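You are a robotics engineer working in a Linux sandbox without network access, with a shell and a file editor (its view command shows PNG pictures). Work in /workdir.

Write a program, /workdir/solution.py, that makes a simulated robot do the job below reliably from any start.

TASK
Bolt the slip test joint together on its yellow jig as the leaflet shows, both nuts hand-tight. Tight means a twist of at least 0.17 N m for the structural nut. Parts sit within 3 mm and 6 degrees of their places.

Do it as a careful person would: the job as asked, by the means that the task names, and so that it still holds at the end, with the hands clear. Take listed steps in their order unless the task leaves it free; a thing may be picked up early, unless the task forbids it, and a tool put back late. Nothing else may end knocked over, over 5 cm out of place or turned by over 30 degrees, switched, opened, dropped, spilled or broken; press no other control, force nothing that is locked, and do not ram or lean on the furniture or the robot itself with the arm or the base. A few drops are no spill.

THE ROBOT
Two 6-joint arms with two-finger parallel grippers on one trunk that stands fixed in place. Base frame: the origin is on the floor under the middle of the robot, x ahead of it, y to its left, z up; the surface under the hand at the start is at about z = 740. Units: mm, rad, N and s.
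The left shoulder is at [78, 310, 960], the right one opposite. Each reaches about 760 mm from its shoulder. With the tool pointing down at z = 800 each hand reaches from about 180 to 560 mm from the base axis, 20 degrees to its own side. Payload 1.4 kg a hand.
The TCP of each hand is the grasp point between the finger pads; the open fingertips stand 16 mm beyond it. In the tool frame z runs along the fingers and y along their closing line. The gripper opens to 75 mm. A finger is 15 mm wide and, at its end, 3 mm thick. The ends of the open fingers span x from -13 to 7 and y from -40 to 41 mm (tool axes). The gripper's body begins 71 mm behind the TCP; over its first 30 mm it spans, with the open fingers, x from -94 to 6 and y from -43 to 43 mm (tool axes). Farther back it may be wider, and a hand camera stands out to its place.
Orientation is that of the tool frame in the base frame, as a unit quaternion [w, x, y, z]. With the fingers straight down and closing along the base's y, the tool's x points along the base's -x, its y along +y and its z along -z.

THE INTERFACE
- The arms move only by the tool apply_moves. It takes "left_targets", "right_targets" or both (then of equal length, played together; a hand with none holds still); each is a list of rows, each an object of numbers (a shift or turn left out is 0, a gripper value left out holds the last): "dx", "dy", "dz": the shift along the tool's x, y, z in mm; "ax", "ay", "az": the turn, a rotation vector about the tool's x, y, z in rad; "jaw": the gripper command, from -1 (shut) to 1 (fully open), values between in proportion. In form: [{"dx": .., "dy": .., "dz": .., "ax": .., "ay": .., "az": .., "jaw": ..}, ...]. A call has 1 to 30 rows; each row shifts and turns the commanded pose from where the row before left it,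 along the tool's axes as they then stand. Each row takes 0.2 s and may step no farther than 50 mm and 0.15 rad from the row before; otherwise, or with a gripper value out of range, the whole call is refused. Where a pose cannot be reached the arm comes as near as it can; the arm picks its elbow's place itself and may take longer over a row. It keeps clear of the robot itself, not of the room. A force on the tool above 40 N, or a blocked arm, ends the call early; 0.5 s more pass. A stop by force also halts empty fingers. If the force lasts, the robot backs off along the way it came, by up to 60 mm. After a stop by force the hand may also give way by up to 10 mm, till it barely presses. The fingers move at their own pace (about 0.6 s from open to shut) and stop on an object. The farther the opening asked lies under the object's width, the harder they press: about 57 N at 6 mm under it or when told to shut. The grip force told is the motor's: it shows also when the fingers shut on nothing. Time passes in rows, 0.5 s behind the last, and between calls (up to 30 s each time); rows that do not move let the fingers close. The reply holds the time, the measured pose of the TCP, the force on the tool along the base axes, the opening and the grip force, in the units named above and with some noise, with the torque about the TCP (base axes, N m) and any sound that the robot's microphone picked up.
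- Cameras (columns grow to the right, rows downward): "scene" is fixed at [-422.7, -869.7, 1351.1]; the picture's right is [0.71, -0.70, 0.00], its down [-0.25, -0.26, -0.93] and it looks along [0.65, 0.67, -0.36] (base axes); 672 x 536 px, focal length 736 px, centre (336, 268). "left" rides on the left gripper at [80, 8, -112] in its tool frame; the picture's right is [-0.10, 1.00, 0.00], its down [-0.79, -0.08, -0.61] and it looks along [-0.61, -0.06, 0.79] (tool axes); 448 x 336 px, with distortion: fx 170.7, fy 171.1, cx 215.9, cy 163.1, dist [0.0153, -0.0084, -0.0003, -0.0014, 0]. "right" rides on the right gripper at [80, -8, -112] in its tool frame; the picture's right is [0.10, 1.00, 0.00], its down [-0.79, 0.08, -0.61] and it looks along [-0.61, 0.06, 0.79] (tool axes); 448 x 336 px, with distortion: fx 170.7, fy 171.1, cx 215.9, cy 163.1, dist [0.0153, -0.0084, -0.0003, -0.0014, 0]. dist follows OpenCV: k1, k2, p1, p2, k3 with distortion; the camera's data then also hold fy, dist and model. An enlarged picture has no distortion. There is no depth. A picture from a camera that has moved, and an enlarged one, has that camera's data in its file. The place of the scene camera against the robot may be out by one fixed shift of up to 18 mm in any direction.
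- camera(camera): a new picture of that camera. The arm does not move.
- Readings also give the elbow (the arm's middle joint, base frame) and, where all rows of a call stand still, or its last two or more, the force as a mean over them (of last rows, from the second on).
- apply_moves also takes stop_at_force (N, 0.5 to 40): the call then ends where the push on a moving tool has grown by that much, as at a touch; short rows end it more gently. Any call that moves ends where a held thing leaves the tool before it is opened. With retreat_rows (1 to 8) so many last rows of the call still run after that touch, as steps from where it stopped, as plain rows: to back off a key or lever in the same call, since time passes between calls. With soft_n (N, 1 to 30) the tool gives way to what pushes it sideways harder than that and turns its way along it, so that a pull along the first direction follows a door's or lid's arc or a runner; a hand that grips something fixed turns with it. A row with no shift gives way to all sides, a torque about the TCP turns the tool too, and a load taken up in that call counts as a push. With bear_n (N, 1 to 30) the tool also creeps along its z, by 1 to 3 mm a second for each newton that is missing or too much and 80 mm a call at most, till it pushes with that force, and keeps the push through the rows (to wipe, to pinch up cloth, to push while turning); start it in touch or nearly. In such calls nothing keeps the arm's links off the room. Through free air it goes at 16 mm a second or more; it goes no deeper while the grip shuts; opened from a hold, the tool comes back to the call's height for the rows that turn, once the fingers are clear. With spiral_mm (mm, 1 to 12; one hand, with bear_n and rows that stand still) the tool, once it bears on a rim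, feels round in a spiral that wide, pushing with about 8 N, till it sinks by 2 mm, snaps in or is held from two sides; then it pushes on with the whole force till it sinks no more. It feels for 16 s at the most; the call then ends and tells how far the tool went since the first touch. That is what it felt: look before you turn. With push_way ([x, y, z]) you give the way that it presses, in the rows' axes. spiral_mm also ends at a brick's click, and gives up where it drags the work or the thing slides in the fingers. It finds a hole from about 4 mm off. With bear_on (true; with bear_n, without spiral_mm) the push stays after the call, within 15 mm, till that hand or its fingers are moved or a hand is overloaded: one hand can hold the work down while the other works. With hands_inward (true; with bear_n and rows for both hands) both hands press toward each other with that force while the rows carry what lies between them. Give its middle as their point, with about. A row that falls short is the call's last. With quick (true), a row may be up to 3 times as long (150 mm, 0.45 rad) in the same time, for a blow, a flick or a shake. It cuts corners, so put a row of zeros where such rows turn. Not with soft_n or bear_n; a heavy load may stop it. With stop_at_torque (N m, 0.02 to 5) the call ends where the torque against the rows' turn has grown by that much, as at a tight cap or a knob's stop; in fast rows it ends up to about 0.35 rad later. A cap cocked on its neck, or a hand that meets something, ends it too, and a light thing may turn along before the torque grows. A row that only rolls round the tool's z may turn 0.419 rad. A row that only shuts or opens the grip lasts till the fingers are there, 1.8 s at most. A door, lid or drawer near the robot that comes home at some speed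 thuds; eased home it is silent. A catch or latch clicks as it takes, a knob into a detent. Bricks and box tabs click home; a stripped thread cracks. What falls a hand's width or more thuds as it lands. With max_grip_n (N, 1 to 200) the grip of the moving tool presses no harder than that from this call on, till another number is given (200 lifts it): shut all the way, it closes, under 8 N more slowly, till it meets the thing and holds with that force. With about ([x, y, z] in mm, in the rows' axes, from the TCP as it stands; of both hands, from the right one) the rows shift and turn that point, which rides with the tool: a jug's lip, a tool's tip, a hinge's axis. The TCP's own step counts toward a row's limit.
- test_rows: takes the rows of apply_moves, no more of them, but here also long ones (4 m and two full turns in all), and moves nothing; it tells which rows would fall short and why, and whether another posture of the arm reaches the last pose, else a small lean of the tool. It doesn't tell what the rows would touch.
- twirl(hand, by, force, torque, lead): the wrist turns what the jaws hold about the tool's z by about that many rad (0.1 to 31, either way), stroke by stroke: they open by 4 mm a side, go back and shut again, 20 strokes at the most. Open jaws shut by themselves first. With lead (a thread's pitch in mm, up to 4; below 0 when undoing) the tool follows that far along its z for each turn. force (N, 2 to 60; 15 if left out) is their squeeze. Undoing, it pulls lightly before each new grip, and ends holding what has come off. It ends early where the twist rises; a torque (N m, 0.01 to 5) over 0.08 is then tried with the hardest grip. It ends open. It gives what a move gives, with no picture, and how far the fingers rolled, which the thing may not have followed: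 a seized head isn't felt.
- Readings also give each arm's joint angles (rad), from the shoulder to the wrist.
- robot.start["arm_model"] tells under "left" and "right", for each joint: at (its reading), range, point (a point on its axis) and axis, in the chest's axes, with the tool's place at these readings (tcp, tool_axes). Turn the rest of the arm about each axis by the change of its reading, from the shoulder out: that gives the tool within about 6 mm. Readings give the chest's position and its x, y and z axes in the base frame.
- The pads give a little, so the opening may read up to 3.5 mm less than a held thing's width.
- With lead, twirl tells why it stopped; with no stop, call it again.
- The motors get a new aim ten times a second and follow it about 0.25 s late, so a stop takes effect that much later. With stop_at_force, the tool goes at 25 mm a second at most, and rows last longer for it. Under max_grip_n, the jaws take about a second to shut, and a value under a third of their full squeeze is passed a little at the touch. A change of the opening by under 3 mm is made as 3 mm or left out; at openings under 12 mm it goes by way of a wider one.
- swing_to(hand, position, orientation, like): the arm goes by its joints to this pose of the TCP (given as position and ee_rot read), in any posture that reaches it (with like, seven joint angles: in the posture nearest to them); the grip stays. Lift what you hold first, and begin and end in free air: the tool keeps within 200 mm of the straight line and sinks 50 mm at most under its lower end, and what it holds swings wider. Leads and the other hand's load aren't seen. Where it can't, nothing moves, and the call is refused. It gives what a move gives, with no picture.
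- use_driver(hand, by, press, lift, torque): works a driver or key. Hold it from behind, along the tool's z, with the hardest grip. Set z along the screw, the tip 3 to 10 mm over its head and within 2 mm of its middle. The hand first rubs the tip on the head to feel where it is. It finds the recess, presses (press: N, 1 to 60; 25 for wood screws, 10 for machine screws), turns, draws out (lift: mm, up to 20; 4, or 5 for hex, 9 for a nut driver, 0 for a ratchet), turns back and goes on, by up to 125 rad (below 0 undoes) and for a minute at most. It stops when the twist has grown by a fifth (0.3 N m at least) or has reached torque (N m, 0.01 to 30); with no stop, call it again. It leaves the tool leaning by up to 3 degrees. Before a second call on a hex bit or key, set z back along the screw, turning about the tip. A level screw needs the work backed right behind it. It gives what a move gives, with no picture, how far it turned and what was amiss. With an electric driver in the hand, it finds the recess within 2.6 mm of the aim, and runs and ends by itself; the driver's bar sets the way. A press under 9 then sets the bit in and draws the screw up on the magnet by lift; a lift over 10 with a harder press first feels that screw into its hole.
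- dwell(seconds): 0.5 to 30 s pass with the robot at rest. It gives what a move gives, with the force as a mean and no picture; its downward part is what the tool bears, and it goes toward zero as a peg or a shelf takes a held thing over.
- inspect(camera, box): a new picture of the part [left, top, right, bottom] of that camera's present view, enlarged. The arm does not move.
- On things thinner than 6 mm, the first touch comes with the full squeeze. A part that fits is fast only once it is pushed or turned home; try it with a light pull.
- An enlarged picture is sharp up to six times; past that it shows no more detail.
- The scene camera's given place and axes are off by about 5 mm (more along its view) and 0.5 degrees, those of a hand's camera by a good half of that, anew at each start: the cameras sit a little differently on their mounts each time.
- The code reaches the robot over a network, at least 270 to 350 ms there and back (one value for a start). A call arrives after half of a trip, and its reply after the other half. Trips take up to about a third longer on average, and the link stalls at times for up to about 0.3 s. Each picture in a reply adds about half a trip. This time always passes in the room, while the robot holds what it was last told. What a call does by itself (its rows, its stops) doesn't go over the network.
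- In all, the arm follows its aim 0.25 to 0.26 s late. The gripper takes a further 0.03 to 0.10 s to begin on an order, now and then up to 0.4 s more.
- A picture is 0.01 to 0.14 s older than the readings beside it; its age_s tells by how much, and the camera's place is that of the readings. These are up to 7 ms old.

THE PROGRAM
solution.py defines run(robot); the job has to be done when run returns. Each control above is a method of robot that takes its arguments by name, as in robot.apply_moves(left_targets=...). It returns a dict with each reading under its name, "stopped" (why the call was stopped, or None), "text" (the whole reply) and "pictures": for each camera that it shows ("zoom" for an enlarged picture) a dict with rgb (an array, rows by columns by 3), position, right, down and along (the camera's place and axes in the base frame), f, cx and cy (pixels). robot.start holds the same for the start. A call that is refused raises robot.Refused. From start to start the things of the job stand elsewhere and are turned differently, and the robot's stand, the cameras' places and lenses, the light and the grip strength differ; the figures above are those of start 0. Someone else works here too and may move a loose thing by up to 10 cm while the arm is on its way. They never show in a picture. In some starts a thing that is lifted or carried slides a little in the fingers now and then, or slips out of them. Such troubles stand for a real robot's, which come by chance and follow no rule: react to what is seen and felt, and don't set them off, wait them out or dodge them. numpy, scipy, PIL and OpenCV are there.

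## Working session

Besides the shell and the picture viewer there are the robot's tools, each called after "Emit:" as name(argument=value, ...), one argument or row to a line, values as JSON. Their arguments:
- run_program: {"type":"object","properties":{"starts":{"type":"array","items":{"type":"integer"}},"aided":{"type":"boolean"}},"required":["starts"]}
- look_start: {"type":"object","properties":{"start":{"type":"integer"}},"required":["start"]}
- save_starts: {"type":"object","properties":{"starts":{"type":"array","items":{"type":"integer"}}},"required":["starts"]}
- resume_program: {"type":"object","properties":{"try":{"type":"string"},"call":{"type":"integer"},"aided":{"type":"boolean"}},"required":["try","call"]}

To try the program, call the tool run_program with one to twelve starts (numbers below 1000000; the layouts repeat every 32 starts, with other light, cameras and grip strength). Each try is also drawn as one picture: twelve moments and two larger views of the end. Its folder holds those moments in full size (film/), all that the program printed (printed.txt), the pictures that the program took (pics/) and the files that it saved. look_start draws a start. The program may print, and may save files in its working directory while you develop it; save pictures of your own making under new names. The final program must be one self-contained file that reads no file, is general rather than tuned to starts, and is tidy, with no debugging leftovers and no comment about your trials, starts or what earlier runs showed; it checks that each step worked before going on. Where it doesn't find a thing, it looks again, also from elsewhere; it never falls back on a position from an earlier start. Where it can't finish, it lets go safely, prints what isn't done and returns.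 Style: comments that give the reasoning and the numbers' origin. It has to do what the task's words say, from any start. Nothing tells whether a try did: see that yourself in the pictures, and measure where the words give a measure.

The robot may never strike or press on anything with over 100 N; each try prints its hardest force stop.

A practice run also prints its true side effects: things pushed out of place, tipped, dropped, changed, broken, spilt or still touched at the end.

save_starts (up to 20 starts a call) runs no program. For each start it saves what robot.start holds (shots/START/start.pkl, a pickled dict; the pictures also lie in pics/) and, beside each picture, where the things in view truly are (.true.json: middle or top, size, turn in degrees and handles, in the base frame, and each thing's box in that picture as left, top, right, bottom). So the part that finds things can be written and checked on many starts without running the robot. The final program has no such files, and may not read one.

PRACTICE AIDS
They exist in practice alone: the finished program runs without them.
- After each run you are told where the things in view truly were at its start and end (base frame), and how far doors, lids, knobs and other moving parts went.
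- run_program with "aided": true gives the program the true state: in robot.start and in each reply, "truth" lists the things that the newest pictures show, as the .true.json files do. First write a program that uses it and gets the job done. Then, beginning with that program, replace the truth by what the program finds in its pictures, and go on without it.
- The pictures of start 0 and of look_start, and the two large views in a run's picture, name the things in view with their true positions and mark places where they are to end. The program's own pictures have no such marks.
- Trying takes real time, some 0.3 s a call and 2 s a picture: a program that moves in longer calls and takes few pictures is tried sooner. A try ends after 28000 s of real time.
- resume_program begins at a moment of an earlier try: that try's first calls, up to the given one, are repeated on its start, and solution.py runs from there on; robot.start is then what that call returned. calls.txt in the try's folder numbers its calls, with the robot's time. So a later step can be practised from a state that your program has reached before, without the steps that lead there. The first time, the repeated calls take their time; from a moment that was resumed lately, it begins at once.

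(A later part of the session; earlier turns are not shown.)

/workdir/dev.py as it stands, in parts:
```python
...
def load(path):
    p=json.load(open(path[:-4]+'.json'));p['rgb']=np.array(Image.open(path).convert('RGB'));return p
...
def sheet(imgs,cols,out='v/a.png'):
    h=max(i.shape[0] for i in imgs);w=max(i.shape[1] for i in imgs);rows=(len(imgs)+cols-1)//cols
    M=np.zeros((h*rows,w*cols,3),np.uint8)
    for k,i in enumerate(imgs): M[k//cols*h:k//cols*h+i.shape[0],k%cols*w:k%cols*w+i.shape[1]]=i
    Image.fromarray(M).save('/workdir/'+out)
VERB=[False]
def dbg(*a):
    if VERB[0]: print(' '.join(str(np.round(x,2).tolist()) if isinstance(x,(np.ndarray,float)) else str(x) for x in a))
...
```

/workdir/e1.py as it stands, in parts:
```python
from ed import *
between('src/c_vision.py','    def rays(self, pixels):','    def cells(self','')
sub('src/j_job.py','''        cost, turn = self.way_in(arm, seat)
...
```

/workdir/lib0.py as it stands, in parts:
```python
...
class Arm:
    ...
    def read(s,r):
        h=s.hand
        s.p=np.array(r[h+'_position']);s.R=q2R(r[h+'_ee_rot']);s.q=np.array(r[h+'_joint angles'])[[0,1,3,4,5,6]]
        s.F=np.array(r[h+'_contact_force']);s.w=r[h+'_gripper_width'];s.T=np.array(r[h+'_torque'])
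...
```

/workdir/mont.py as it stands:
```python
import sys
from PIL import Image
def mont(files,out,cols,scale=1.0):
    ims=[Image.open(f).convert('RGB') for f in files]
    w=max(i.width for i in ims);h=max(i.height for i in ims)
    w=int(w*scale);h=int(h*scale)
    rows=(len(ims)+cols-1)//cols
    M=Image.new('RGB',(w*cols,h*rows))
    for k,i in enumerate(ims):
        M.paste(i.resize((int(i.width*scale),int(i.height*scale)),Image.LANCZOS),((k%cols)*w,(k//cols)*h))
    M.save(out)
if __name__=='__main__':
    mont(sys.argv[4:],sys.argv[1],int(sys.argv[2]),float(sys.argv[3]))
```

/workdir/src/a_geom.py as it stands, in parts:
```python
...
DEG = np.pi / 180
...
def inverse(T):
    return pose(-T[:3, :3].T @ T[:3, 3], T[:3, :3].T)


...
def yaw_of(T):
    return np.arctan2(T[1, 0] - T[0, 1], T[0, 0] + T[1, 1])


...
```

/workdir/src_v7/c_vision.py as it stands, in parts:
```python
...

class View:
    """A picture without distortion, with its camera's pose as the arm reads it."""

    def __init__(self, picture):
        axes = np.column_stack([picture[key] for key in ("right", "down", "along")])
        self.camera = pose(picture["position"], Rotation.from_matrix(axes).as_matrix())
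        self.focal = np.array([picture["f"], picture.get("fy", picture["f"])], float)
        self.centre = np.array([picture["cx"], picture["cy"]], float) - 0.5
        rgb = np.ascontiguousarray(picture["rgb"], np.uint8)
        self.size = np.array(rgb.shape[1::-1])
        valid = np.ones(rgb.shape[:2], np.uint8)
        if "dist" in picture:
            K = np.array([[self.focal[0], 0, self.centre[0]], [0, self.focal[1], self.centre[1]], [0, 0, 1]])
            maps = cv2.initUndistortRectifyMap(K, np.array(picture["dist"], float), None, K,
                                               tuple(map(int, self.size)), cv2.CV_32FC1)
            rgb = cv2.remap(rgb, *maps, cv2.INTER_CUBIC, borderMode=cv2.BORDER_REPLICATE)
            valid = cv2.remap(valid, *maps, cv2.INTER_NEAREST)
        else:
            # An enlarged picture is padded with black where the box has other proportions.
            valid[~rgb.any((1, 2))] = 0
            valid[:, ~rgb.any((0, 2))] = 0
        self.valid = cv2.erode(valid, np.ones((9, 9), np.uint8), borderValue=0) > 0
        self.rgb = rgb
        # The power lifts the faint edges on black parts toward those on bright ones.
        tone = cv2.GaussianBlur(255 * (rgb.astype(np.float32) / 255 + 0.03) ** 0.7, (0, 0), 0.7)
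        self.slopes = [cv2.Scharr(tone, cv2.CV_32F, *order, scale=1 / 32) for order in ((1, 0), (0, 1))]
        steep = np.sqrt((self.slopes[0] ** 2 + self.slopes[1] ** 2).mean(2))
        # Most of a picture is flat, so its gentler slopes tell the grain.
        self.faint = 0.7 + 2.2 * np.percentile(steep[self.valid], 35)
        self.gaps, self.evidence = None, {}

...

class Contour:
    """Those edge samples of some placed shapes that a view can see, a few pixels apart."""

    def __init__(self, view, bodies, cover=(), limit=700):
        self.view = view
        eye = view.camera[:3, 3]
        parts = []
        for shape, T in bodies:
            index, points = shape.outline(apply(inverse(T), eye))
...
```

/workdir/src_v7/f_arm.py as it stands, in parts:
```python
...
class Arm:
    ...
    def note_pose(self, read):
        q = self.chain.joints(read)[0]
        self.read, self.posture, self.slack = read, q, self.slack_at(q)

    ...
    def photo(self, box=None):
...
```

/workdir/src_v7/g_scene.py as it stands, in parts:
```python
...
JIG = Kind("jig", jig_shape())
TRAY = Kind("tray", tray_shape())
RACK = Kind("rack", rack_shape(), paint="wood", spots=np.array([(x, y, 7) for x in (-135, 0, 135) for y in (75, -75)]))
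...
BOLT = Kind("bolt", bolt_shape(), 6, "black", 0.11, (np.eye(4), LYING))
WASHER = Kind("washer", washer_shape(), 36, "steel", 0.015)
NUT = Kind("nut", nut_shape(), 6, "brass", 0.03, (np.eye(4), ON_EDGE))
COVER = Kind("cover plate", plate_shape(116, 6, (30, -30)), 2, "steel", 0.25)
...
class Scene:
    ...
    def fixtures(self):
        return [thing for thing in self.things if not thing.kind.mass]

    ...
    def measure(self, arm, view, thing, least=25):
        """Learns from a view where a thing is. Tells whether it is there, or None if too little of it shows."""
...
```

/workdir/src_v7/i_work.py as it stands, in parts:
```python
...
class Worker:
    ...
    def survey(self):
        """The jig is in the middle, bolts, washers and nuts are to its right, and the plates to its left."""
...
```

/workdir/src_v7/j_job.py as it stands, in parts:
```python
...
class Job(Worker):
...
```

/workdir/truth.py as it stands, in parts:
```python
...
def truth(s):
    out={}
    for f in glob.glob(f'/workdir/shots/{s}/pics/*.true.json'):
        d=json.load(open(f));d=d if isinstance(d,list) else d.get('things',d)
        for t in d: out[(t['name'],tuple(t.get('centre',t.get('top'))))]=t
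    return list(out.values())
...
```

```bash
cd /workdir && P=runs/021_start1008/pics; python mont.py v/a.png 3 1 $P/015_right.png $P/016_zoom.png $P/017_zoom.png $P/019_zoom.png $P/022_right.png $P/024_zoom.png && cat > t80.py <<'E'
from dev import *
def calls(d):
    C=[l.split() for l in open(d+'/calls.txt') if l[0].isdigit()]
    fs=[f for f in sorted(glob.glob(d+'/pics/*.png'),key=lambda f:int(os.path.basename(f).split('_')[0])) if '/000_' not in f]
    pc=[int(c[0]) for c in C if c[3] in('camera','inspect')]
    assert len(pc)==len(fs),(len(pc),len(fs))
    return dict(zip(pc,fs))
if __name__=='__main__':
    F=calls(sys.argv[1]);sheet([load(F[int(k)])['rgb'] for k in sys.argv[3:]],int(sys.argv[2]),'v/b.png')
    for k in sys.argv[3:]: print(k,F[int(k)].split('/')[-1],load(F[int(k)])['position'])
E
python t80.py runs/021_start1011 3 257 260 265 268 270 271 277 278 280
```

```text
257 298_zoom.png [360.5, 212.5, 892.7]
260 301_right.png [344.1, -70.6, 846.3]
265 307_zoom.png [345.2, -45.8, 781.4]
268 310_zoom.png [341.7, -75.7, 837.8]
270 312_right.png [502.9, -133.8, 884.0]
271 313_zoom.png [502.9, -133.5, 882.5]
277 320_left.png [300.4, 32.3, 1045.8]
278 321_zoom.png [300.5, 32.3, 1045.8]
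280 323_zoom.png [300.5, 32.2, 1045.7]
```

View /workdir/v/a.png

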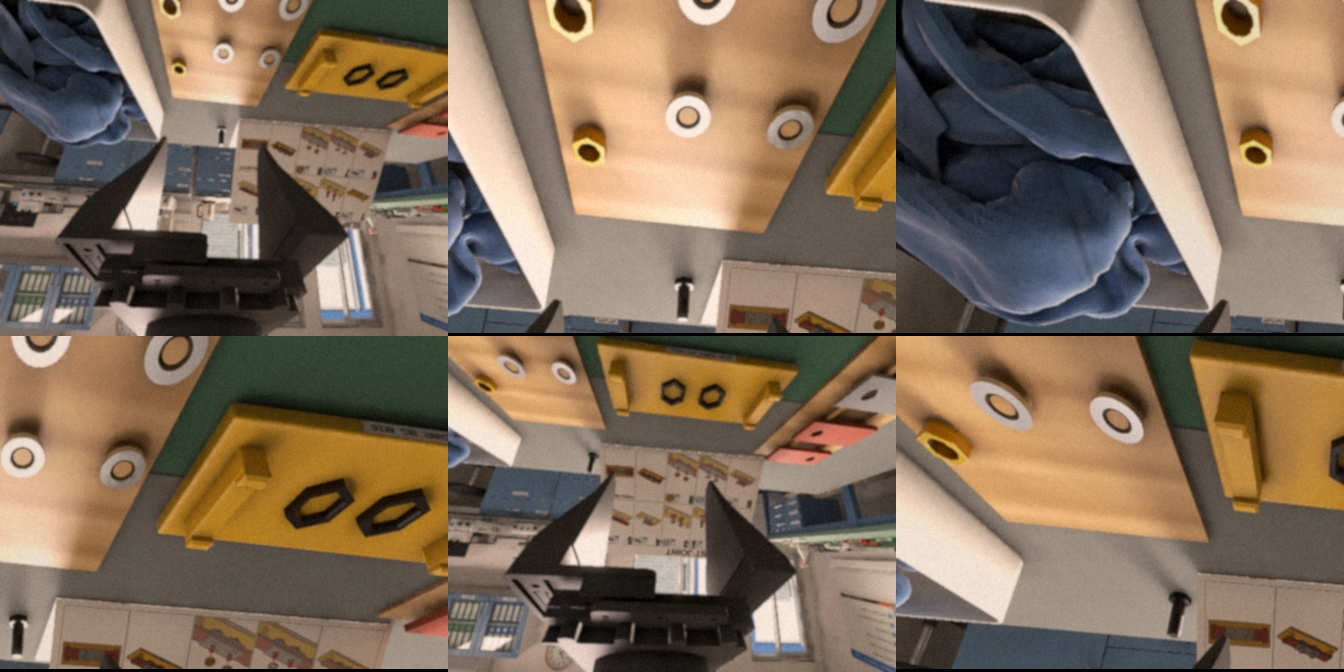

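View /workdir/v/b.png

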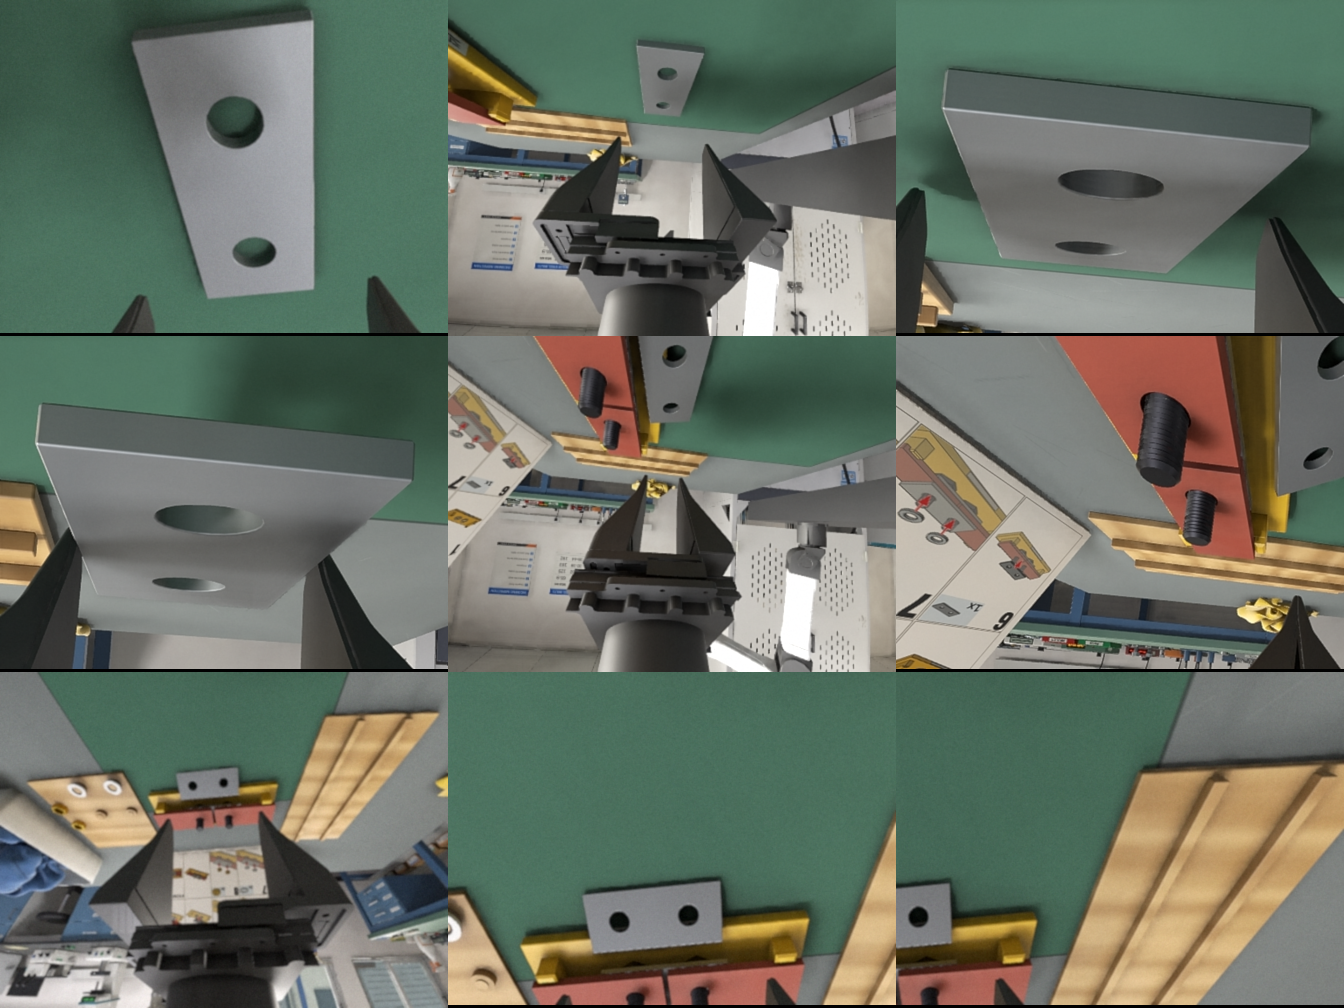

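Emit:
save_starts(
  starts=[1008,1011],
)

```text
shots/1008: start.pkl, pics/000_scene.true.json, pics/000_right.true.json, pics/000_left.true.json
shots/1011: start.pkl, pics/000_scene.true.json, pics/000_right.true.json, pics/000_left.true.json
```

```bash
cd /workdir; cat src/d_kin.py | sed -n 1,101p; cat mock.py | head -80; cat tail_drop.py; cat tail_survey.py; cat build.py; cat ed.py
```

```text
# ---------------------------------------------------------------------------
# Kinematics in closed form. All functions here also take stacks of poses.
# ---------------------------------------------------------------------------

# Link sizes, from the points and axes of robot.start["arm_model"].
SHOULDER, UPPER_ARM, FOREARM, WRIST = 20.0, 264.0, 252.2, 73.9
STRAIGHT_ELBOW = 0.240
TCP_FROM_WRIST = np.array([44.0, 0.0, 166.4])
DOWN = np.diag([-1.0, 1.0, -1.0])


def about(axis, angle):
    angle = np.asarray(angle, float)
    return rotation(angle.reshape(-1, 1) * np.eye(3)[axis]).reshape(angle.shape + (3, 3))


def poses(places, turns):
    T = np.zeros(np.broadcast_shapes(np.shape(places)[:-1], turns.shape[:-2]) + (4, 4))
    T[..., :3, :3], T[..., :3, 3], T[..., 3, 3] = turns, places, 1
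    return T


def hand_turn(heading, tilt):
    """Fingers that close level and point toward a heading, tilted up from straight down.

    With a positive tilt the camera is below the hand, with a negative one above it.
    """
    return about(2, heading) @ about(1, -np.asarray(tilt, float)) @ DOWN


def tilt_of(tools):
    return np.arctan2(-tools[..., 2, 0], -tools[..., 2, 2])


class Chain:
    def __init__(self, start, side):
        model = start["arm_model"][side]
        self.base = np.array(start["chest position"]) + [*model["point"][0][:2], model["point"][1][2]]
        # The model lists a third joint that this arm lacks. The right arm counts some joints
        # the other way round, but their ranges are symmetric where it matters.
        self.limits = np.delete(np.array(model["range"], float), 2, 0)

    def forward(self, q):
        """The tool's pose, and for each joint a point on its axis and that axis."""
        q = np.moveaxis(np.asarray(q, float), -1, 0)
        plane = about(2, -q[0])
        out, side, up = (plane[..., k] for k in range(3))
        pitch = q[1] + q[2] + q[3]
        points = [self.base + 0 * out, self.base + SHOULDER * out]
        for length, angle in ((UPPER_ARM, q[1]), (FOREARM, q[1] + q[2] - STRAIGHT_ELBOW), (WRIST, pitch)):
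            points.append(points[-1] + length * (np.sin(angle)[..., None] * out + np.cos(angle)[..., None] * up))
        wrist = plane @ about(1, pitch - np.pi)
        R = wrist @ about(0, q[4] - np.pi / 2) @ about(2, q[5]) @ DOWN
        axes = [-up, side, side, side, wrist[..., 0], -R[..., 2]]
        return poses(points[-1] + R @ TCP_FROM_WRIST, R), np.stack(points + points[-1:], -2), np.stack(axes, -2)

    def joints(self, T, offsets=0.0):
        """The joint angles of a tool pose, and their least margin (rad).

        A nearly straight arm is unsteady, so spare reach counts by its square, with 42 mm as 1 rad.
        The wrist has to keep 190 mm from the trunk's middle; 100 mm more count as 1 rad.
        """
        R = T[..., :3, :3]
        x, y, z = np.moveaxis(T[..., :3, 3] - R @ TCP_FROM_WRIST - self.base, -1, 0)
        heading = np.arctan2(y, x)
        M = about(2, -heading) @ R @ DOWN
        pitch = np.arctan2(M[..., 0, 2], M[..., 2, 2]) + np.pi
        out, up = np.hypot(x, y) - SHOULDER - WRIST * np.sin(pitch), z - WRIST * np.cos(pitch)
        cosine = (out ** 2 + up ** 2 - UPPER_ARM ** 2 - FOREARM ** 2) / (2 * UPPER_ARM * FOREARM)
        bend = np.arccos(np.clip(cosine, -1, 1))
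        lift = np.arctan2(out, up) - np.arctan2(FOREARM * np.sin(bend), UPPER_ARM + FOREARM * np.cos(bend))
        q = np.stack([-heading, lift, bend + STRAIGHT_ELBOW, wrap(pitch - lift - bend - STRAIGHT_ELBOW),
                      np.pi / 2 - np.arcsin(np.clip(M[..., 1, 2], -1, 1)),
                      np.arctan2(M[..., 1, 0], M[..., 1, 1])], -1)
        margin = np.minimum(q - offsets - self.limits[:, 0], self.limits[:, 1] - q + offsets).min(-1)
        spare = np.maximum(UPPER_ARM + FOREARM - np.hypot(out, up), 0)
        ahead, aside = (self.base[k] + (out + SHOULDER) * part(heading) for k, part in enumerate((np.cos, np.sin)))
        clearance = np.hypot(ahead, np.maximum(np.abs(aside) - 60, 0)) - 190
        return q, np.min([margin, (spare / 42) ** 2, clearance / 100], 0)

    def within_reach(self, T):
        """Poses drawn toward the shoulder where need be, so that the elbow stays bent by a third of a radian."""
        reached, points, _ = self.forward(self.joints(T)[0])
        span = points[..., 3, :] - points[..., 1, :] + (T - reached)[..., :3, 3]
        excess = np.maximum(np.linalg.norm(span, axis=-1, keepdims=True) - (UPPER_ARM + FOREARM) * np.cos(0.16), 0)
        return poses(T[..., :3, 3] - excess * unit(span), T[..., :3, :3])

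    def jacobian(self, q):
        T, points, axes = self.forward(q)
        return np.c_[np.cross(axes, T[:3, 3] - points), axes].T

    def weight_torques(self, q, load=0.0):
        """N m on each joint from the links, taken as point masses of a light arm, and a load (kg)."""
        T, points, axes = self.forward(q)
        places = np.array([(points[1] + points[2]) / 2, (points[2] + points[3]) / 2, points[4],
                           apply(T, [-30, 0, -100]), T[:3, 3]])
        weights = 9.81e-3 * np.array([1.0, 1.0, 0.45, 0.8, load])
        borne = np.arange(6)[:, None] <= [1, 2, 3, 5, 5]
        levers = ((places - points[:, None]) * (borne * weights)[..., None]).sum(1)
        return (np.cross(levers, -UP) * axes).sum(1)
"""mock.py START..: runs the whole flow against a perfect robot with stubbed vision (finds Python errors, bad rows, collisions)."""
import t30
from t30 import *
import dev
G=dev.__dict__
for k in ('tru',): G[k]=lambda *a:''
G['ht']=ht;G['checkpoint']=lambda job:None;G['restore']=lambda job:None
class Refused(Exception): pass
class Mock:
    Refused=Refused
    def __init__(s,st):
        s.start=pickle.load(open('shots/%d/start.pkl'%st,'rb'));s.T={k:read_of(s.start,k) for k in('left','right')};s.w={'left':75.,'right':75.};s.t=0;s.turn={};s.calls=0;s.pics=0;s.minm=9;s.worst=(99,);s.tw=0
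    def reply(s,stopped=None):
        r={'stopped':stopped}
        for k,T in s.T.items():
            x,y,z,w=Rotation.from_matrix(T[:3,:3]).as_quat();r.update({k+'_position':T[:3,3],k+'_ee_rot':[w,x,y,z],k+'_gripper_width':s.w[k],k+'_torque':[0,0,s.tw],k+'_contact_force':[0,0,0]})
        return r
    def apply_moves(s,left_targets=None,right_targets=None,stop_at_torque=None,**kw):
        k='left' if left_targets else 'right';rows=left_targets or right_targets;arm=next(a for a in s.job.arms if a.side==k);assert 1<=len(rows)<=30;s.calls+=1;s.t+=.8
        for row in rows:
            v=np.array([row[c] for c in ROW_KEYS]);assert np.isfinite(v).all()
            if np.linalg.norm(v[:3])>50 or np.linalg.norm(v[3:])>.15: raise Refused('step %s'%v)
        for row in rows:
            v=np.array([row[c] for c in ROW_KEYS]);T=s.T[k]@pose(v[:3],rotation(v[3:]));s.t+=.2
            m=arm.chain.joints(T)[1];s.minm=min(s.minm,m)
            if m<=0: print('   UNREACHABLE',k,T[:3,3],ht(T));return {**s.reply(),'out of reach':1}
            s.tw=0
            if s.w[k]==23 and not arm.held and 'jaw' not in row:
                b=np.sign(T[1,3]-s.job.jig.pose[1,3]);s.turn[b]=s.turn.get(b,0)-yaw_of(T@inverse(s.T[k]))
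                s.tw=.08+max(0,1.3*(s.turn[b]-6.4*2*np.pi))
                if stop_at_torque and s.tw>stop_at_torque+.1: s.T[k]=T;return s.reply('the torque rose')
            s.T[k]=T
            if 'jaw' in row:
                s.w[k]=(row['jaw']+1)*37.5
                if row['jaw']==-1: s.w[k]=s.width()
        return s.reply()
def photo(arm,box=None):
    v=type('V',(),{})();v.read=arm.read;arm.robot.t+=.5;arm.robot.pics+=1;return arm.place(v)
Arm.photo=photo;Arm.find_fingers=lambda a:True;Arm.find_held=lambda a,v,c:True;Scene.measure=lambda *a:True
for st in map(int,sys.argv[1:] if __name__=='__main__' else []):
    VERB[0]=bool(os.environ.get('V'));t0=time.time()
    R=Mock(st);job=Job(R);R.job=job;_,S,J,d=build(st)
    for t in S.things: job.scene.add(t.kind,t.pose,d)
    job.jig=job.scene.loose(JIG)[0];job.survey=lambda:None
    for k in NEEDED:
        if len(job.scene.loose(k))<NEEDED[k]: print('  only',len(job.scene.loose(k)),k.name)
    take=job.take
    def take2(m): R.width=lambda:m.grip.width-1;take(m)
    job.take=take2;job.scan=lambda *a:None
    try: job.work()
    except Setback as e: print('  gave up',e)
    job.stand_back();print(st,'done',len(job.done),'time %.0f calls %d pics %d min margin %.3f real %.0f'%(R.t,R.calls,R.pics,R.minm,time.time()-t0),flush=True)
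# ---- lets parts fall on purpose, to practise the recovery; then probes the nuts (development only)
_RNG=None;_DROPPED=set();_send=Arm.send;_take=Worker.take;_lower=Job.lower;_PLAN={}
def _take2(job,move):
    global _RNG
    if _RNG is None: _RNG=np.random.default_rng(int(abs(_R.start['left_position'][0]*1000+_R.start['right_position'][1]*77)))
    n=len(job.fitted);_PLAN.clear();_PLAN['n']=n
    if n not in _DROPPED and _RNG.random()<.33: _PLAN.update(way=_RNG.uniform(50,105))
    _take(job,move)
def _lower2(job,arm,seat):
    _PLAN.pop('way',None)
    if len(job.fitted) not in _DROPPED and _RNG.random()<.12: _PLAN.update(z=(job.target(seat)@inverse(arm.in_hand))[2,3]+seat.rise+_RNG.uniform(10,26),xy=job.target(seat)[:2,3])
    try: _lower(job,arm,seat)
    finally: _PLAN.pop('z',None)
def _send2(arm,aims,opening=None,**o):
    k=None
    if arm.held and opening is None:
        P=np.array([arm.aim[:3,3]]+[a[:3,3] for a in aims])
        if 'way' in _PLAN:
            s=np.cumsum(np.linalg.norm(np.diff(P,axis=0),axis=1))
            if s[-1]>_PLAN['way']: k=int(np.argmax(s>_PLAN['way']))
            else: _PLAN['way']-=s[-1]
        elif 'z' in _PLAN and P[-1,2]<_PLAN['z'] and np.linalg.norm(P[0,:2]-_PLAN['xy'])<30: k=0
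    if k is None: return _send(arm,aims,opening,**o)
    _DROPPED.add(_PLAN['n']);_PLAN.pop('way',None);over=_PLAN.pop('z',None)
    if k>1: _send(arm,aims[:k-1])
    _send(arm,aims[max(k-1,0):k+1],min(arm.opening+25,75));_send(arm,[arm.aim]*2);_send(arm,[arm.aim],0)
    dbg('DROPPED',arm.held.name,arm.pose[:3,3],'over' if over else '');raise Halted('dropped')
Worker.take=_take2;Arm.send=_send2;Job.lower=_lower2
_run_down=Job.run_down
def _run_down2(job,seat):
    if seat is not SEATS[-1]: return _run_down(job,seat)
    rise=job.rise
    def probe(arm):
        if np.linalg.norm(arm.pose[:3,3]-job.fitted[seat].middle)>25 or job.nut_height(seat)>1.8: return rise(arm)
        job.look_at_nut(arm,seat);arm.set_opening(0);start,axis,before=arm.wanted,job.target(seat)[:3,3],arm.pose
        for a in (0,1,2,3,4,5,6,7,8,10,12,14,17,20):
            T=arm.aim_for(turned(start,a*DEG,axis));arm.send([T,T,T])
            dbg('PROBE',a,'hand %.1f'%(yaw_of(arm.pose@inverse(before))/DEG),'twist %.2f'%(arm.torque+np.cross(arm.pose[:3,3]-axis,arm.force)/1000)[2])
        arm.set_opening(44);job.look_at_nut(arm,seat);rise(arm)
    job.rise=probe
    try: _run_down(job,seat)
    finally: job.rise=rise
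Job.run_down=_run_down2
def _work(job):
    seen={}
    job.survey()
    for n,kw,r in _R.log:
        for t in r.get('truth',[]):
            if 'centre' in t: seen[(t['name'],tuple(np.round(np.array(t['centre'])/8)))]=t
    names={BOLT:'structural bolt',NUT:'structural nut',WASHER:'hardened washer',COVER:'cover plate',PULL:'pull plate',TUB:'laundry tub',TRAY:'bolt board',RACK:'plate board',JIG:'slip joint jig'}
    line='RESULT t=%.0f'%_R.t
    for k,n in names.items():
        mine=job.scene.loose(k);d=[min([np.linalg.norm((t.middle-u['centre'])*[1,1,k.mass>0]) for u in seen.values() if u['name']==n]+[99]) for t in mine]
        if len(mine)!=NEEDED.get(k,1) or max(d)>6: line+=' | %s %s'%(k.name,[(t.middle.round().tolist(),round(e)) for t,e in zip(mine,d)])
    dbg(line,'leaflet',len(job.scene.loose(LEAFLET)),'pull yaws',[(round(t.middle[0]),round(yaw_of(t.pose)/DEG)) for t in job.scene.loose(PULL)],'checked',len(job.checked))
Job.work=_work;Job.stand_back=lambda job:None
"""build.py [tail.py ...]: solution.py = src/*.py (+ debugging tails). Lines ending in #dbg are kept only with tails."""
import glob,sys
text=''.join(open(f).read() for f in sorted(glob.glob('/workdir/src/[a-z]_*.py')))
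if len(sys.argv)==1: text=''.join(l for l in text.splitlines(True) if not l.rstrip().endswith('#dbg'))
for f in sys.argv[1:]: text+='\n\n'+open(f).read()
compile(text,'solution.py','exec')
open('/workdir/solution.py','w').write(text);print(text.count('\n'),'lines')
def sub(f,a,b):
    f='/workdir/src/'+f if '/' not in f else f
    s=open(f).read();assert s.count(a)==1,(f,s.count(a),a);open(f,'w').write(s.replace(a,b))
def between(f,a,b,new):
    f='/workdir/src/'+f if '/' not in f else f
    s=open(f).read();i=s.index(a);j=len(s) if b is None else s.index(b,i);open(f,'w').write(s[:i]+new+s[j:])
```

```bash
cd /workdir && cat > replay.py <<'E'
"""Replays the pictures of a try that has no rec.pkl; moves are skipped."""
from t80 import *
import dev
G=dev.__dict__
G['tru']=lambda *a:'';G['checkpoint']=G['restore']=lambda job:None
G['ht']=ht=lambda T:'%d/%d'%(np.degrees(np.arctan2(-T[0,1],T[1,1])),-np.degrees(np.arcsin(T[2,0])))
class Replay:
    def __init__(s,d,st):
        s.start=pickle.load(open('shots/%d/start.pkl'%st,'rb'));s.F=calls(d);s.n=0
        for k in ('left','right'): s.start['pictures'][k]=load(f'{d}/pics/000_{k}.png')
    def pic(s):
        s.n=min(k for k in s.F if k>s.n);dbg('#',s.n);return load(s.F[s.n])
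    def camera(s,camera): p=s.pic();assert 'dist' in p,s.n;return {'pictures':{camera:p}}
    def inspect(s,camera,box): p=s.pic();assert 'dist' not in p,s.n;return {'pictures':{'zoom':p}}
def make(d,st):
    R=Replay(d,st);job=Job(R)
    def travel(arm,goal,opening=None):
        p=load(R.F[min(k for k in R.F if k>R.n)]);arm.note_pose(View(p).camera@inverse(arm.stated_mount));arm.opening=75.;job.out=arm
    job.travel=travel
    return R,job
E
cat > t81.py <<'E'
from replay import *
R,job=make('runs/021_start1008',1008);VERB[0]=True
def stop(*a): raise SystemExit
job.search=stop
try: job.survey()
except SystemExit: pass
for t in job.scene.things: print(t.kind.name,t.middle,yaw_of(t.pose)/DEG)
E
python t81.py 2>&1 | grep -v "measure\|identify" | cut -c1-140 | grep -v "cand \(washer\|nut\|cover\|pull\)" | head -90
```

```text
# 2
fingers [-5.25, 1.56, 8.47]
# 3
   cand jig 0.56 377 [551.21, -7.85, 760.32] 0.5 
   cand jig 0.5 378 [551.35, -8.07, 760.12] 0.65 
   cand jig 0.46 377 [551.51, -8.18, 759.99] 0.81 
   cand jig 0.23 433 [544.32, -152.39, 756.68] 1.29 
   cand jig 0.51 380 [551.4, -7.86, 760.17] 0.55 
   cand jig 0.24 469 [530.86, -223.31, 759.56] 0.95 
   cand jig 0.54 377 [551.33, -8.07, 760.15] 0.62 
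  new jig q 0.56 [552.98, -7.89, 762.37] -5.0 0.01 
# 5
   cand tray 0.58 270 [559.16, -257.4, 746.39] 0.5 
   cand tray 0.48 269 [559.86, -257.63, 745.77] 0.58 
   cand tray 0.56 269 [559.66, -257.53, 746.04] 0.55 
   cand tray 0.57 270 [558.78, -257.33, 746.57] 0.44 
   cand tray 0.5 270 [558.49, -257.06, 746.89] 0.41 
   cand tray 0.55 269 [559.48, -257.39, 746.33] 0.53 
   cand tray 0.23 216 [644.87, -257.92, 748.32] 0.07 
  new tray q 0.58 [560.44, -257.41, 748.7] 0.0 0.05 
   cand tub 0.7 187 [600.15, -487.36, 818.34] 1.1 
   cand tub 0.68 187 [600.15, -487.3, 818.32] 1.11 
   cand tub 0.59 148 [601.89, -531.82, 813.52] 0.48 
   cand tub 0.66 188 [600.14, -487.4, 818.42] 1.07 
   cand tub 0.54 149 [602.13, -532.17, 813.09] 0.49 
   cand tub 0.46 155 [664.13, -490.26, 815.36] 0.11 
   cand tub 0.32 138 [602.79, -625.17, 815.68] 0.24 
  new tub q 0.7 [602.13, -485.8, 815.62] 0.0 0.3 
# 6
   cand bolt 0.55 171 [410.49, -284.05, 767.4] 0.2 
   cand bolt 0.28 55 [562.5, -153.68, 750.39] 95.32 
   cand bolt 0.26 136 [427.86, -284.76, 750.28] 95.32 
   cand bolt 0.26 135 [434.09, -320.31, 750.57] 95.31 
   cand bolt 0.3 153 [415.69, -284.15, 750.33] 95.32 
   cand bolt 0.3 136 [434.15, -220.94, 750.34] 95.33 
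   cand bolt 0.25 131 [433.38, -303.91, 750.43] 95.31 
  new washer q 0.77 [470.58, -255.57, 758.76] 0.0 0.02 
  new washer q 0.76 [470.6, -185.54, 758.85] 0.0 0.02 
  new washer q 0.73 [540.59, -185.42, 758.96] 0.0 0.01 
  new washer q 0.72 [540.85, -255.33, 758.87] 0.0 0.02 
  new nut q 0.64 [490.3, -325.21, 753.48] 0.0 0.0 
# 7
   cand bolt 0.59 169 [410.65, -283.64, 767.42] 0.17 
   cand bolt 0.33 116 [409.46, -282.76, 750.56] 95.29 
   cand bolt 0.32 123 [420.61, -284.59, 750.05] 95.37 
   cand bolt 0.19 107 [432.43, -292.47, 750.4] 95.32 
   cand bolt 0.29 147 [425.5, -284.29, 750.24] 95.34 
   cand bolt 0.2 138 [434.43, -320.39, 750.36] 95.3 
   cand bolt 0.22 153 [401.05, -306.17, 750.31] 95.29 
# 8
   cand bolt 0.27 57 [562.6, -152.62, 750.4] 95.32 
   cand bolt 0.23 122 [438.22, -188.31, 750.39] 95.3 
   cand bolt 0.21 134 [419.37, -209.71, 750.48] 95.28 
# 10
# 11
   cand bolt 0.52 79 [793.59, -227.8, 767.51] 0.02 
   cand bolt 0.46 80 [790.11, -228.09, 768.77] 0.11 
   cand bolt 0.48 79 [796.49, -227.53, 766.28] 0.14 
   cand bolt 0.38 77 [800.53, -226.96, 765.12] 0.26 
   cand bolt 0.31 27 [804.8, -448.92, 767.45] 0.02 
   cand bolt 0.38 28 [804.43, -484.72, 767.63] 0.01 
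   cand bolt 0.43 53 [807.5, -226.47, 750.37] 95.31 
   cand bolt 0.41 52 [812.05, -226.08, 749.11] 95.45 
   cand bolt 0.3 75 [800.33, -205.23, 749.99] 95.33 
   cand bolt 0.28 91 [703.87, -167.1, 750.24] 95.33 
# 12
   cand bolt 0.3 27 [804.3, -454.73, 767.63] 0.01 
   cand bolt 0.28 27 [799.67, -447.74, 769.0] 0.1 
   cand bolt 0.0 0 [783.28, -443.08, 750.34] 95.31 
   cand bolt 0.0 0 [792.05, -461.38, 750.34] 95.31 
   cand bolt 0.0 0 [803.28, -445.58, 750.34] 95.31 
   cand bolt -0.0 5 [804.35, -443.3, 750.35] 95.32 
   cand bolt 0.0 0 [812.9, -482.41, 750.34] 95.31 
# 13
   cand bolt 0.48 78 [793.76, -227.59, 767.53] 0.02 
   cand bolt 0.45 77 [790.49, -227.61, 768.69] 0.09 
   cand bolt 0.44 77 [796.81, -227.16, 766.5] 0.11 
   cand bolt 0.22 82 [705.13, -180.39, 750.06] 95.29 
   cand bolt 0.41 52 [808.34, -225.94, 750.26] 95.32 
# 15
   cand leaflet 0.63 106 [791.01, 23.03, 864.9] 0.08 
   cand leaflet 0.67 107 [790.57, 21.93, 865.13] 0.04 
   cand leaflet 0.65 108 [790.47, 21.59, 865.19] 0.04 
   cand leaflet 0.46 112 [787.63, 50.33, 866.44] 0.21 
   cand leaflet 0.66 106 [790.78, 22.37, 865.02] 0.05 
   cand leaflet 0.43 121 [788.79, 56.89, 865.7] 0.1 
   cand leaflet 0.33 150 [679.94, 71.53, 865.19] 0.01 
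  new leaflet q 0.67 [790.61, 21.8, 865.18] 0.0 0.01 
# 16
   cand bolt 0.51 84 [792.96, -226.5, 767.33] 0.07 
```

Emit:
save_starts(
  starts=[1000,1001,1002,1003,1004,1005,1006,1007,1009,1010,1012,1013,1014,1015],
)

```text
shots/1000: start.pkl, pics/000_scene.true.json, pics/000_right.true.json, pics/000_left.true.json
shots/1001: start.pkl, pics/000_scene.true.json, pics/000_right.true.json, pics/000_left.true.json
shots/1002: start.pkl, pics/000_scene.true.json, pics/000_right.true.json, pics/000_left.true.json
shots/1003: start.pkl, pics/000_scene.true.json, pics/000_right.true.json, pics/000_left.true.json
shots/1004: start.pkl, pics/000_scene.true.json, pics/000_right.true.json, pics/000_left.true.json
shots/1005: start.pkl, pics/000_scene.true.json, pics/000_right.true.json, pics/000_left.true.json
shots/1006: start.pkl, pics/000_scene.true.json, pics/000_right.true.json, pics/000_left.true.json
shots/1007: start.pkl, pics/000_scene.true.json, pics/000_right.true.json, pics/000_left.true.json
shots/1009: start.pkl, pics/000_scene.true.json, pics/000_right.true.json, pics/000_left.true.json
shots/1010: start.pkl, pics/000_scene.true.json, pics/000_right.true.json, pics/000_left.true.json
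shots/1012: start.pkl, pics/000_scene.true.json, pics/000_right.true.json, pics/000_left.true.json
shots/1013: start.pkl, pics/000_scene.true.json, pics/000_right.true.json, pics/000_left.true.json
shots/1014: start.pkl, pics/000_scene.true.json, pics/000_right.true.json, pics/000_left.true.json
shots/1015: start.pkl, pics/000_scene.true.json, pics/000_right.true.json, pics/000_left.true.json
```

```bash
cd /workdir && nproc && free -g | head -2 && cat truth.py && cat > t82.py <<'E'
from t80 import *
for d in sorted(glob.glob('runs/02[01]_start*')):
    F=calls(d);out={}
    for k in sorted(F)[:24]:
        p=load(F[k]);v=View(p);side='L' if p['position'][1]>150 else 'R'
        out.setdefault((side,'wide' if 'dist' in p else 'zoom'),[]).append(v.faint)
    print(d[-4:],{k:round(float(np.median(x)),1) for k,x in sorted(out.items())})
E
python t82.py
```

```text
2
               total        used        free      shared  buff/cache   available
Mem:               3           0           3           0           0           3
import json,glob,numpy as np
def truth(s):
    out={}
    for f in glob.glob(f'/workdir/shots/{s}/pics/*.true.json'):
        d=json.load(open(f));d=d if isinstance(d,list) else d.get('things',d)
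        for t in d: out[(t['name'],tuple(t.get('centre',t.get('top'))))]=t
    return list(out.values())
if __name__=='__main__':
    print(truth(0)[0])
    for s in range(32):
        T=truth(s);g=lambda n:[t for t in T if n in t['name']]
        jy=g('jig')[0]['centre'][1] if g('jig') else np.nan
        f=lambda n:' '.join('(%d,%d%s)'%(t['centre'][0],t['centre'][1]-(jy if jy==jy else 0),'' if n!='structural bolt' else ',%d'%t['centre'][2]) for t in g(n))
        print(s,jy,'bolt',f('structural bolt'),'nut',f('nut'),'tray',f('bolt board'),'tub',f('tub'),'rack',f('plate board'))
1000 {('L', 'wide'): 3.3, ('L', 'zoom'): 1.9, ('R', 'wide'): 2.5, ('R', 'zoom'): 1.7}
1001 {('L', 'wide'): 3.0, ('L', 'zoom'): 1.9, ('R', 'wide'): 2.6, ('R', 'zoom'): 1.8}
1002 {('L', 'wide'): 3.1, ('L', 'zoom'): 2.0, ('R', 'wide'): 2.4, ('R', 'zoom'): 1.6}
1003 {('L', 'wide'): 3.1, ('L', 'zoom'): 1.9, ('R', 'wide'): 2.5, ('R', 'zoom'): 1.8}
1004 {('L', 'wide'): 2.5, ('L', 'zoom'): 1.8, ('R', 'wide'): 3.1, ('R', 'zoom'): 2.1}
1005 {('L', 'wide'): 3.4, ('L', 'zoom'): 2.1, ('R', 'wide'): 2.6, ('R', 'zoom'): 1.8}
1006 {('L', 'wide'): 3.0, ('L', 'zoom'): 1.6, ('R', 'wide'): 2.5, ('R', 'zoom'): 2.0}
1007 {('L', 'wide'): 2.9, ('L', 'zoom'): 1.6, ('R', 'wide'): 3.1, ('R', 'zoom'): 2.4}
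1008 {('L', 'wide'): 3.2, ('L', 'zoom'): 2.3, ('R', 'wide'): 4.1, ('R', 'zoom'): 3.1}
1009 {('L', 'wide'): 3.5, ('L', 'zoom'): 2.2, ('R', 'wide'): 2.8, ('R', 'zoom'): 1.4}
1010 {('L', 'wide'): 2.8, ('L', 'zoom'): 1.5, ('R', 'wide'): 2.7, ('R', 'zoom'): 2.0}
1011 {('L', 'wide'): 3.4, ('L', 'zoom'): 2.1, ('R', 'wide'): 2.5, ('R', 'zoom'): 1.5}
1012 {('L', 'wide'): 3.1, ('L', 'zoom'): 1.8, ('R', 'wide'): 3.6, ('R', 'zoom'): 2.7}
1013 {('L', 'wide'): 3.1, ('L', 'zoom'): 2.0, ('R', 'wide'): 3.0, ('R', 'zoom'): 2.0}
1014 {('L', 'wide'): 3.0, ('L', 'zoom'): 1.7, ('R', 'wide'): 2.7, ('R', 'zoom'): 2.2}
1015 {('L', 'wide'): 3.5, ('L', 'zoom'): 2.4, ('R', 'wide'): 2.9, ('R', 'zoom'): 2.1}
```

```bash
cd /workdir && cat > t83.py <<'E'
"""true against false merits in the survey's tiles, for several smoothings"""
from replay import *
from truth import truth
import re
src=open('src/c_vision.py').read()
def variant(sig):
    cls=src[src.index('class View:'):src.index('class Contour:')].replace('(0, 0), 0.7)','(0, 0), %s)'%sig)
    exec(cls,G)
names={'bolt':'structural bolt','nut':'structural nut','washer':'hardened washer','cover plate':'cover plate','pull plate':'pull plate'}
st=int(sys.argv[1]);d=glob.glob('runs/02[01]_start%d'%st)[0]
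R,job=make(d,st)
def stop(*a): raise SystemExit
views=[];disc=job.scene.discover
def keep(arm,view,kinds,area,*a):
    if kinds and kinds[0].mass: views.append((arm,R.n,area))
    disc(arm,view,kinds,area,*a)
job.scene.discover=keep;job.search=stop
try: job.survey()
except SystemExit: pass
T=[(t['name'],np.array(t['centre'])) for t in truth(st) if 'centre' in t]+[(names[t.kind.name],t.middle) for t in job.scene.things if t.kind.mass]
job.scene.things=job.scene.fixtures()
for sig in sys.argv[2:]:
    variant(sig);C=[];fa=[]
    def log(*a):
        if a[0]=='   cand' and a[3]>40: C.append(a[1:6])
    G['dbg']=log
    for arm,n,area in views:
        R.n=n-1;arm.opening=75.;v=arm.photo([0,0,1,1]);fa.append(v.faint)
        for f in job.scene.fixtures():
            if f.kind in(JIG,TRAY,RACK): job.scene.measure(arm,v,f,150)
        disc(arm,v,(BOLT,NUT,WASHER) if arm.side=='right' else (COVER,),area,None,False,9)
    line='%d sig %s faint %.1f '%(st,sig,np.median(fa))
    for k in ('bolt','nut','washer','cover plate'):
        true={};false=[0]
        for name,m,n,p,lean in C:
            if name!=k: continue
            D=[(np.linalg.norm((p-c)[:2]),nm,tuple(c[:2].round(-1))) for nm,c in T]
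            e,nm,c=min([x for x in D if x[1]==names[k]],default=(99,0,0))
            if e<7 and lean<20: c=next((o for o in true if np.abs(np.subtract(o,c)).max()<15),c);true[c]=max(true.get(c,0),m)
            elif min(D)[0]>(35 if k!='cover plate' else 45): false.append(m)
        line+='| %s %s f %.2f '%(k[:4],' '.join('%.2f'%m for m in sorted(true.values())),max(false))
    print(line,flush=True)
E
(timeout 560 python t83.py 1008 0.7 1.0 1.3 > /tmp/a1.txt 2>&1 &  timeout 560 python t83.py 1009 0.7 1.0 1.3 > /tmp/a2.txt 2>&1; wait); cat /tmp/a1.txt /tmp/a2.txt
```

```text
1008 sig 0.7 faint 3.0 | bolt 0.50 0.58 f 0.33 | nut 0.59 0.64 f 0.51 | wash 0.77 0.79 0.81 0.81 f 0.00 | cove 0.81 0.94 f 0.31 
1008 sig 1.0 faint 2.5 | bolt 0.49 0.57 f 0.31 | nut 0.58 0.62 f 0.51 | wash 0.77 0.80 0.80 0.80 f 0.00 | cove 0.75 0.93 f 0.31 
1008 sig 1.3 faint 2.1 | bolt 0.45 0.54 f 0.32 | nut 0.55 0.59 f 0.50 | wash 0.76 0.78 0.78 0.80 f 0.00 | cove 0.73 0.92 f 0.31 
1009 sig 0.7 faint 2.1 | bolt 0.61 0.63 f 0.35 | nut 0.75 0.75 f 0.46 | wash 0.78 0.84 0.87 0.88 f 0.20 | cove 0.76 0.89 f 0.36 
1009 sig 1.0 faint 1.8 | bolt 0.59 0.60 f 0.33 | nut 0.71 0.73 f 0.42 | wash 0.77 0.81 0.84 0.85 f 0.23 | cove 0.72 0.89 f 0.34 
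1009 sig 1.3 faint 1.5 | bolt 0.56 0.58 f 0.42 | nut 0.65 0.70 f 0.46 | wash 0.76 0.80 0.81 0.81 f 0.25 | cove 0.71 0.88 f 0.29 
```

```bash
cd /workdir && (seq 1000 1015 | grep -v "1008\|1009" | xargs -P 2 -I{} sh -c 'OMP_NUM_THREADS=1 timeout 400 python t83.py {} 0.7 2>&1 | tail -1') > /tmp/all83.txt; sort /tmp/all83.txt
```

```text
1000 sig 0.7 faint 1.9 | bolt 0.67 0.80 f 0.43 | nut 0.71 0.76 f 0.36 | wash 0.76 0.80 0.86 0.86 f 0.18 | cove 0.75 0.89 f 0.33 
1001 sig 0.7 faint 1.8 | bolt 0.69 0.83 f 0.44 | nut 0.76 0.83 f 0.48 | wash 0.80 0.88 0.89 0.93 f 0.31 | cove 0.81 0.94 f 0.45 
1002 sig 0.7 faint 1.8 | bolt 0.72 0.72 f 0.37 | nut 0.77 0.82 f 0.44 | wash 0.82 0.85 0.89 0.89 f 0.00 | cove 0.74 0.89 f 0.43 
1003 sig 0.7 faint 1.9 | bolt 0.66 0.81 f 0.42 | nut 0.78 0.84 f 0.61 | wash 0.79 0.89 0.89 0.90 f 0.00 | cove 0.80 0.94 f 0.35 
1004 sig 0.7 faint 1.7 | bolt 0.73 0.75 f 0.00 | nut 0.77 0.79 f 0.00 | wash 0.80 0.80 0.83 0.87 f 0.00 | cove 0.83 0.92 f 0.36 
1005 sig 0.7 faint 2.0 | bolt 0.71 0.76 f 0.40 | nut 0.78 0.82 f 0.46 | wash 0.79 0.82 0.83 0.87 f 0.30 | cove 0.92 0.95 f 0.47 
1006 sig 0.7 faint 1.6 | bolt 0.65 0.73 f 0.36 | nut 0.81 0.84 f 0.48 | wash 0.80 0.81 0.87 0.88 f 0.00 | cove 0.92 0.93 f 0.42 
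1007 sig 0.7 faint 2.0 | bolt 0.69 0.75 f 0.45 | nut 0.79 0.82 f 0.53 | wash 0.80 0.81 0.89 0.90 f 0.00 | cove 0.94 0.95 f 0.50 
1010 sig 0.7 faint 1.7 | bolt 0.71 0.81 f 0.32 | nut 0.78 0.85 f 0.65 | wash 0.81 0.88 0.90 0.90 f 0.35 | cove 0.86 0.95 f 0.33 
1011 sig 0.7 faint 2.1 | bolt 0.66 0.71 f 0.47 | nut 0.80 0.83 f 0.47 | wash 0.80 0.83 0.90 0.91 f 0.00 | cove 0.87 0.88 f 0.45 
1012 sig 0.7 faint 2.3 | bolt 0.70 0.75 f 0.35 | nut 0.79 0.84 f 0.48 | wash 0.80 0.82 0.87 0.89 f 0.29 | cove 0.78 0.88 f 0.30 
1013 sig 0.7 faint 1.9 | bolt 0.71 0.84 f 0.38 | nut 0.85 0.86 f 0.51 | wash 0.81 0.86 0.90 0.90 f 0.00 | cove 0.90 0.93 f 0.49 
1014 sig 0.7 faint 1.8 | bolt 0.74 0.79 f 0.40 | nut 0.83 0.87 f 0.32 | wash 0.82 0.88 0.91 0.91 f 0.26 | cove 0.85 0.96 f 0.50 
AssertionError: 12
```

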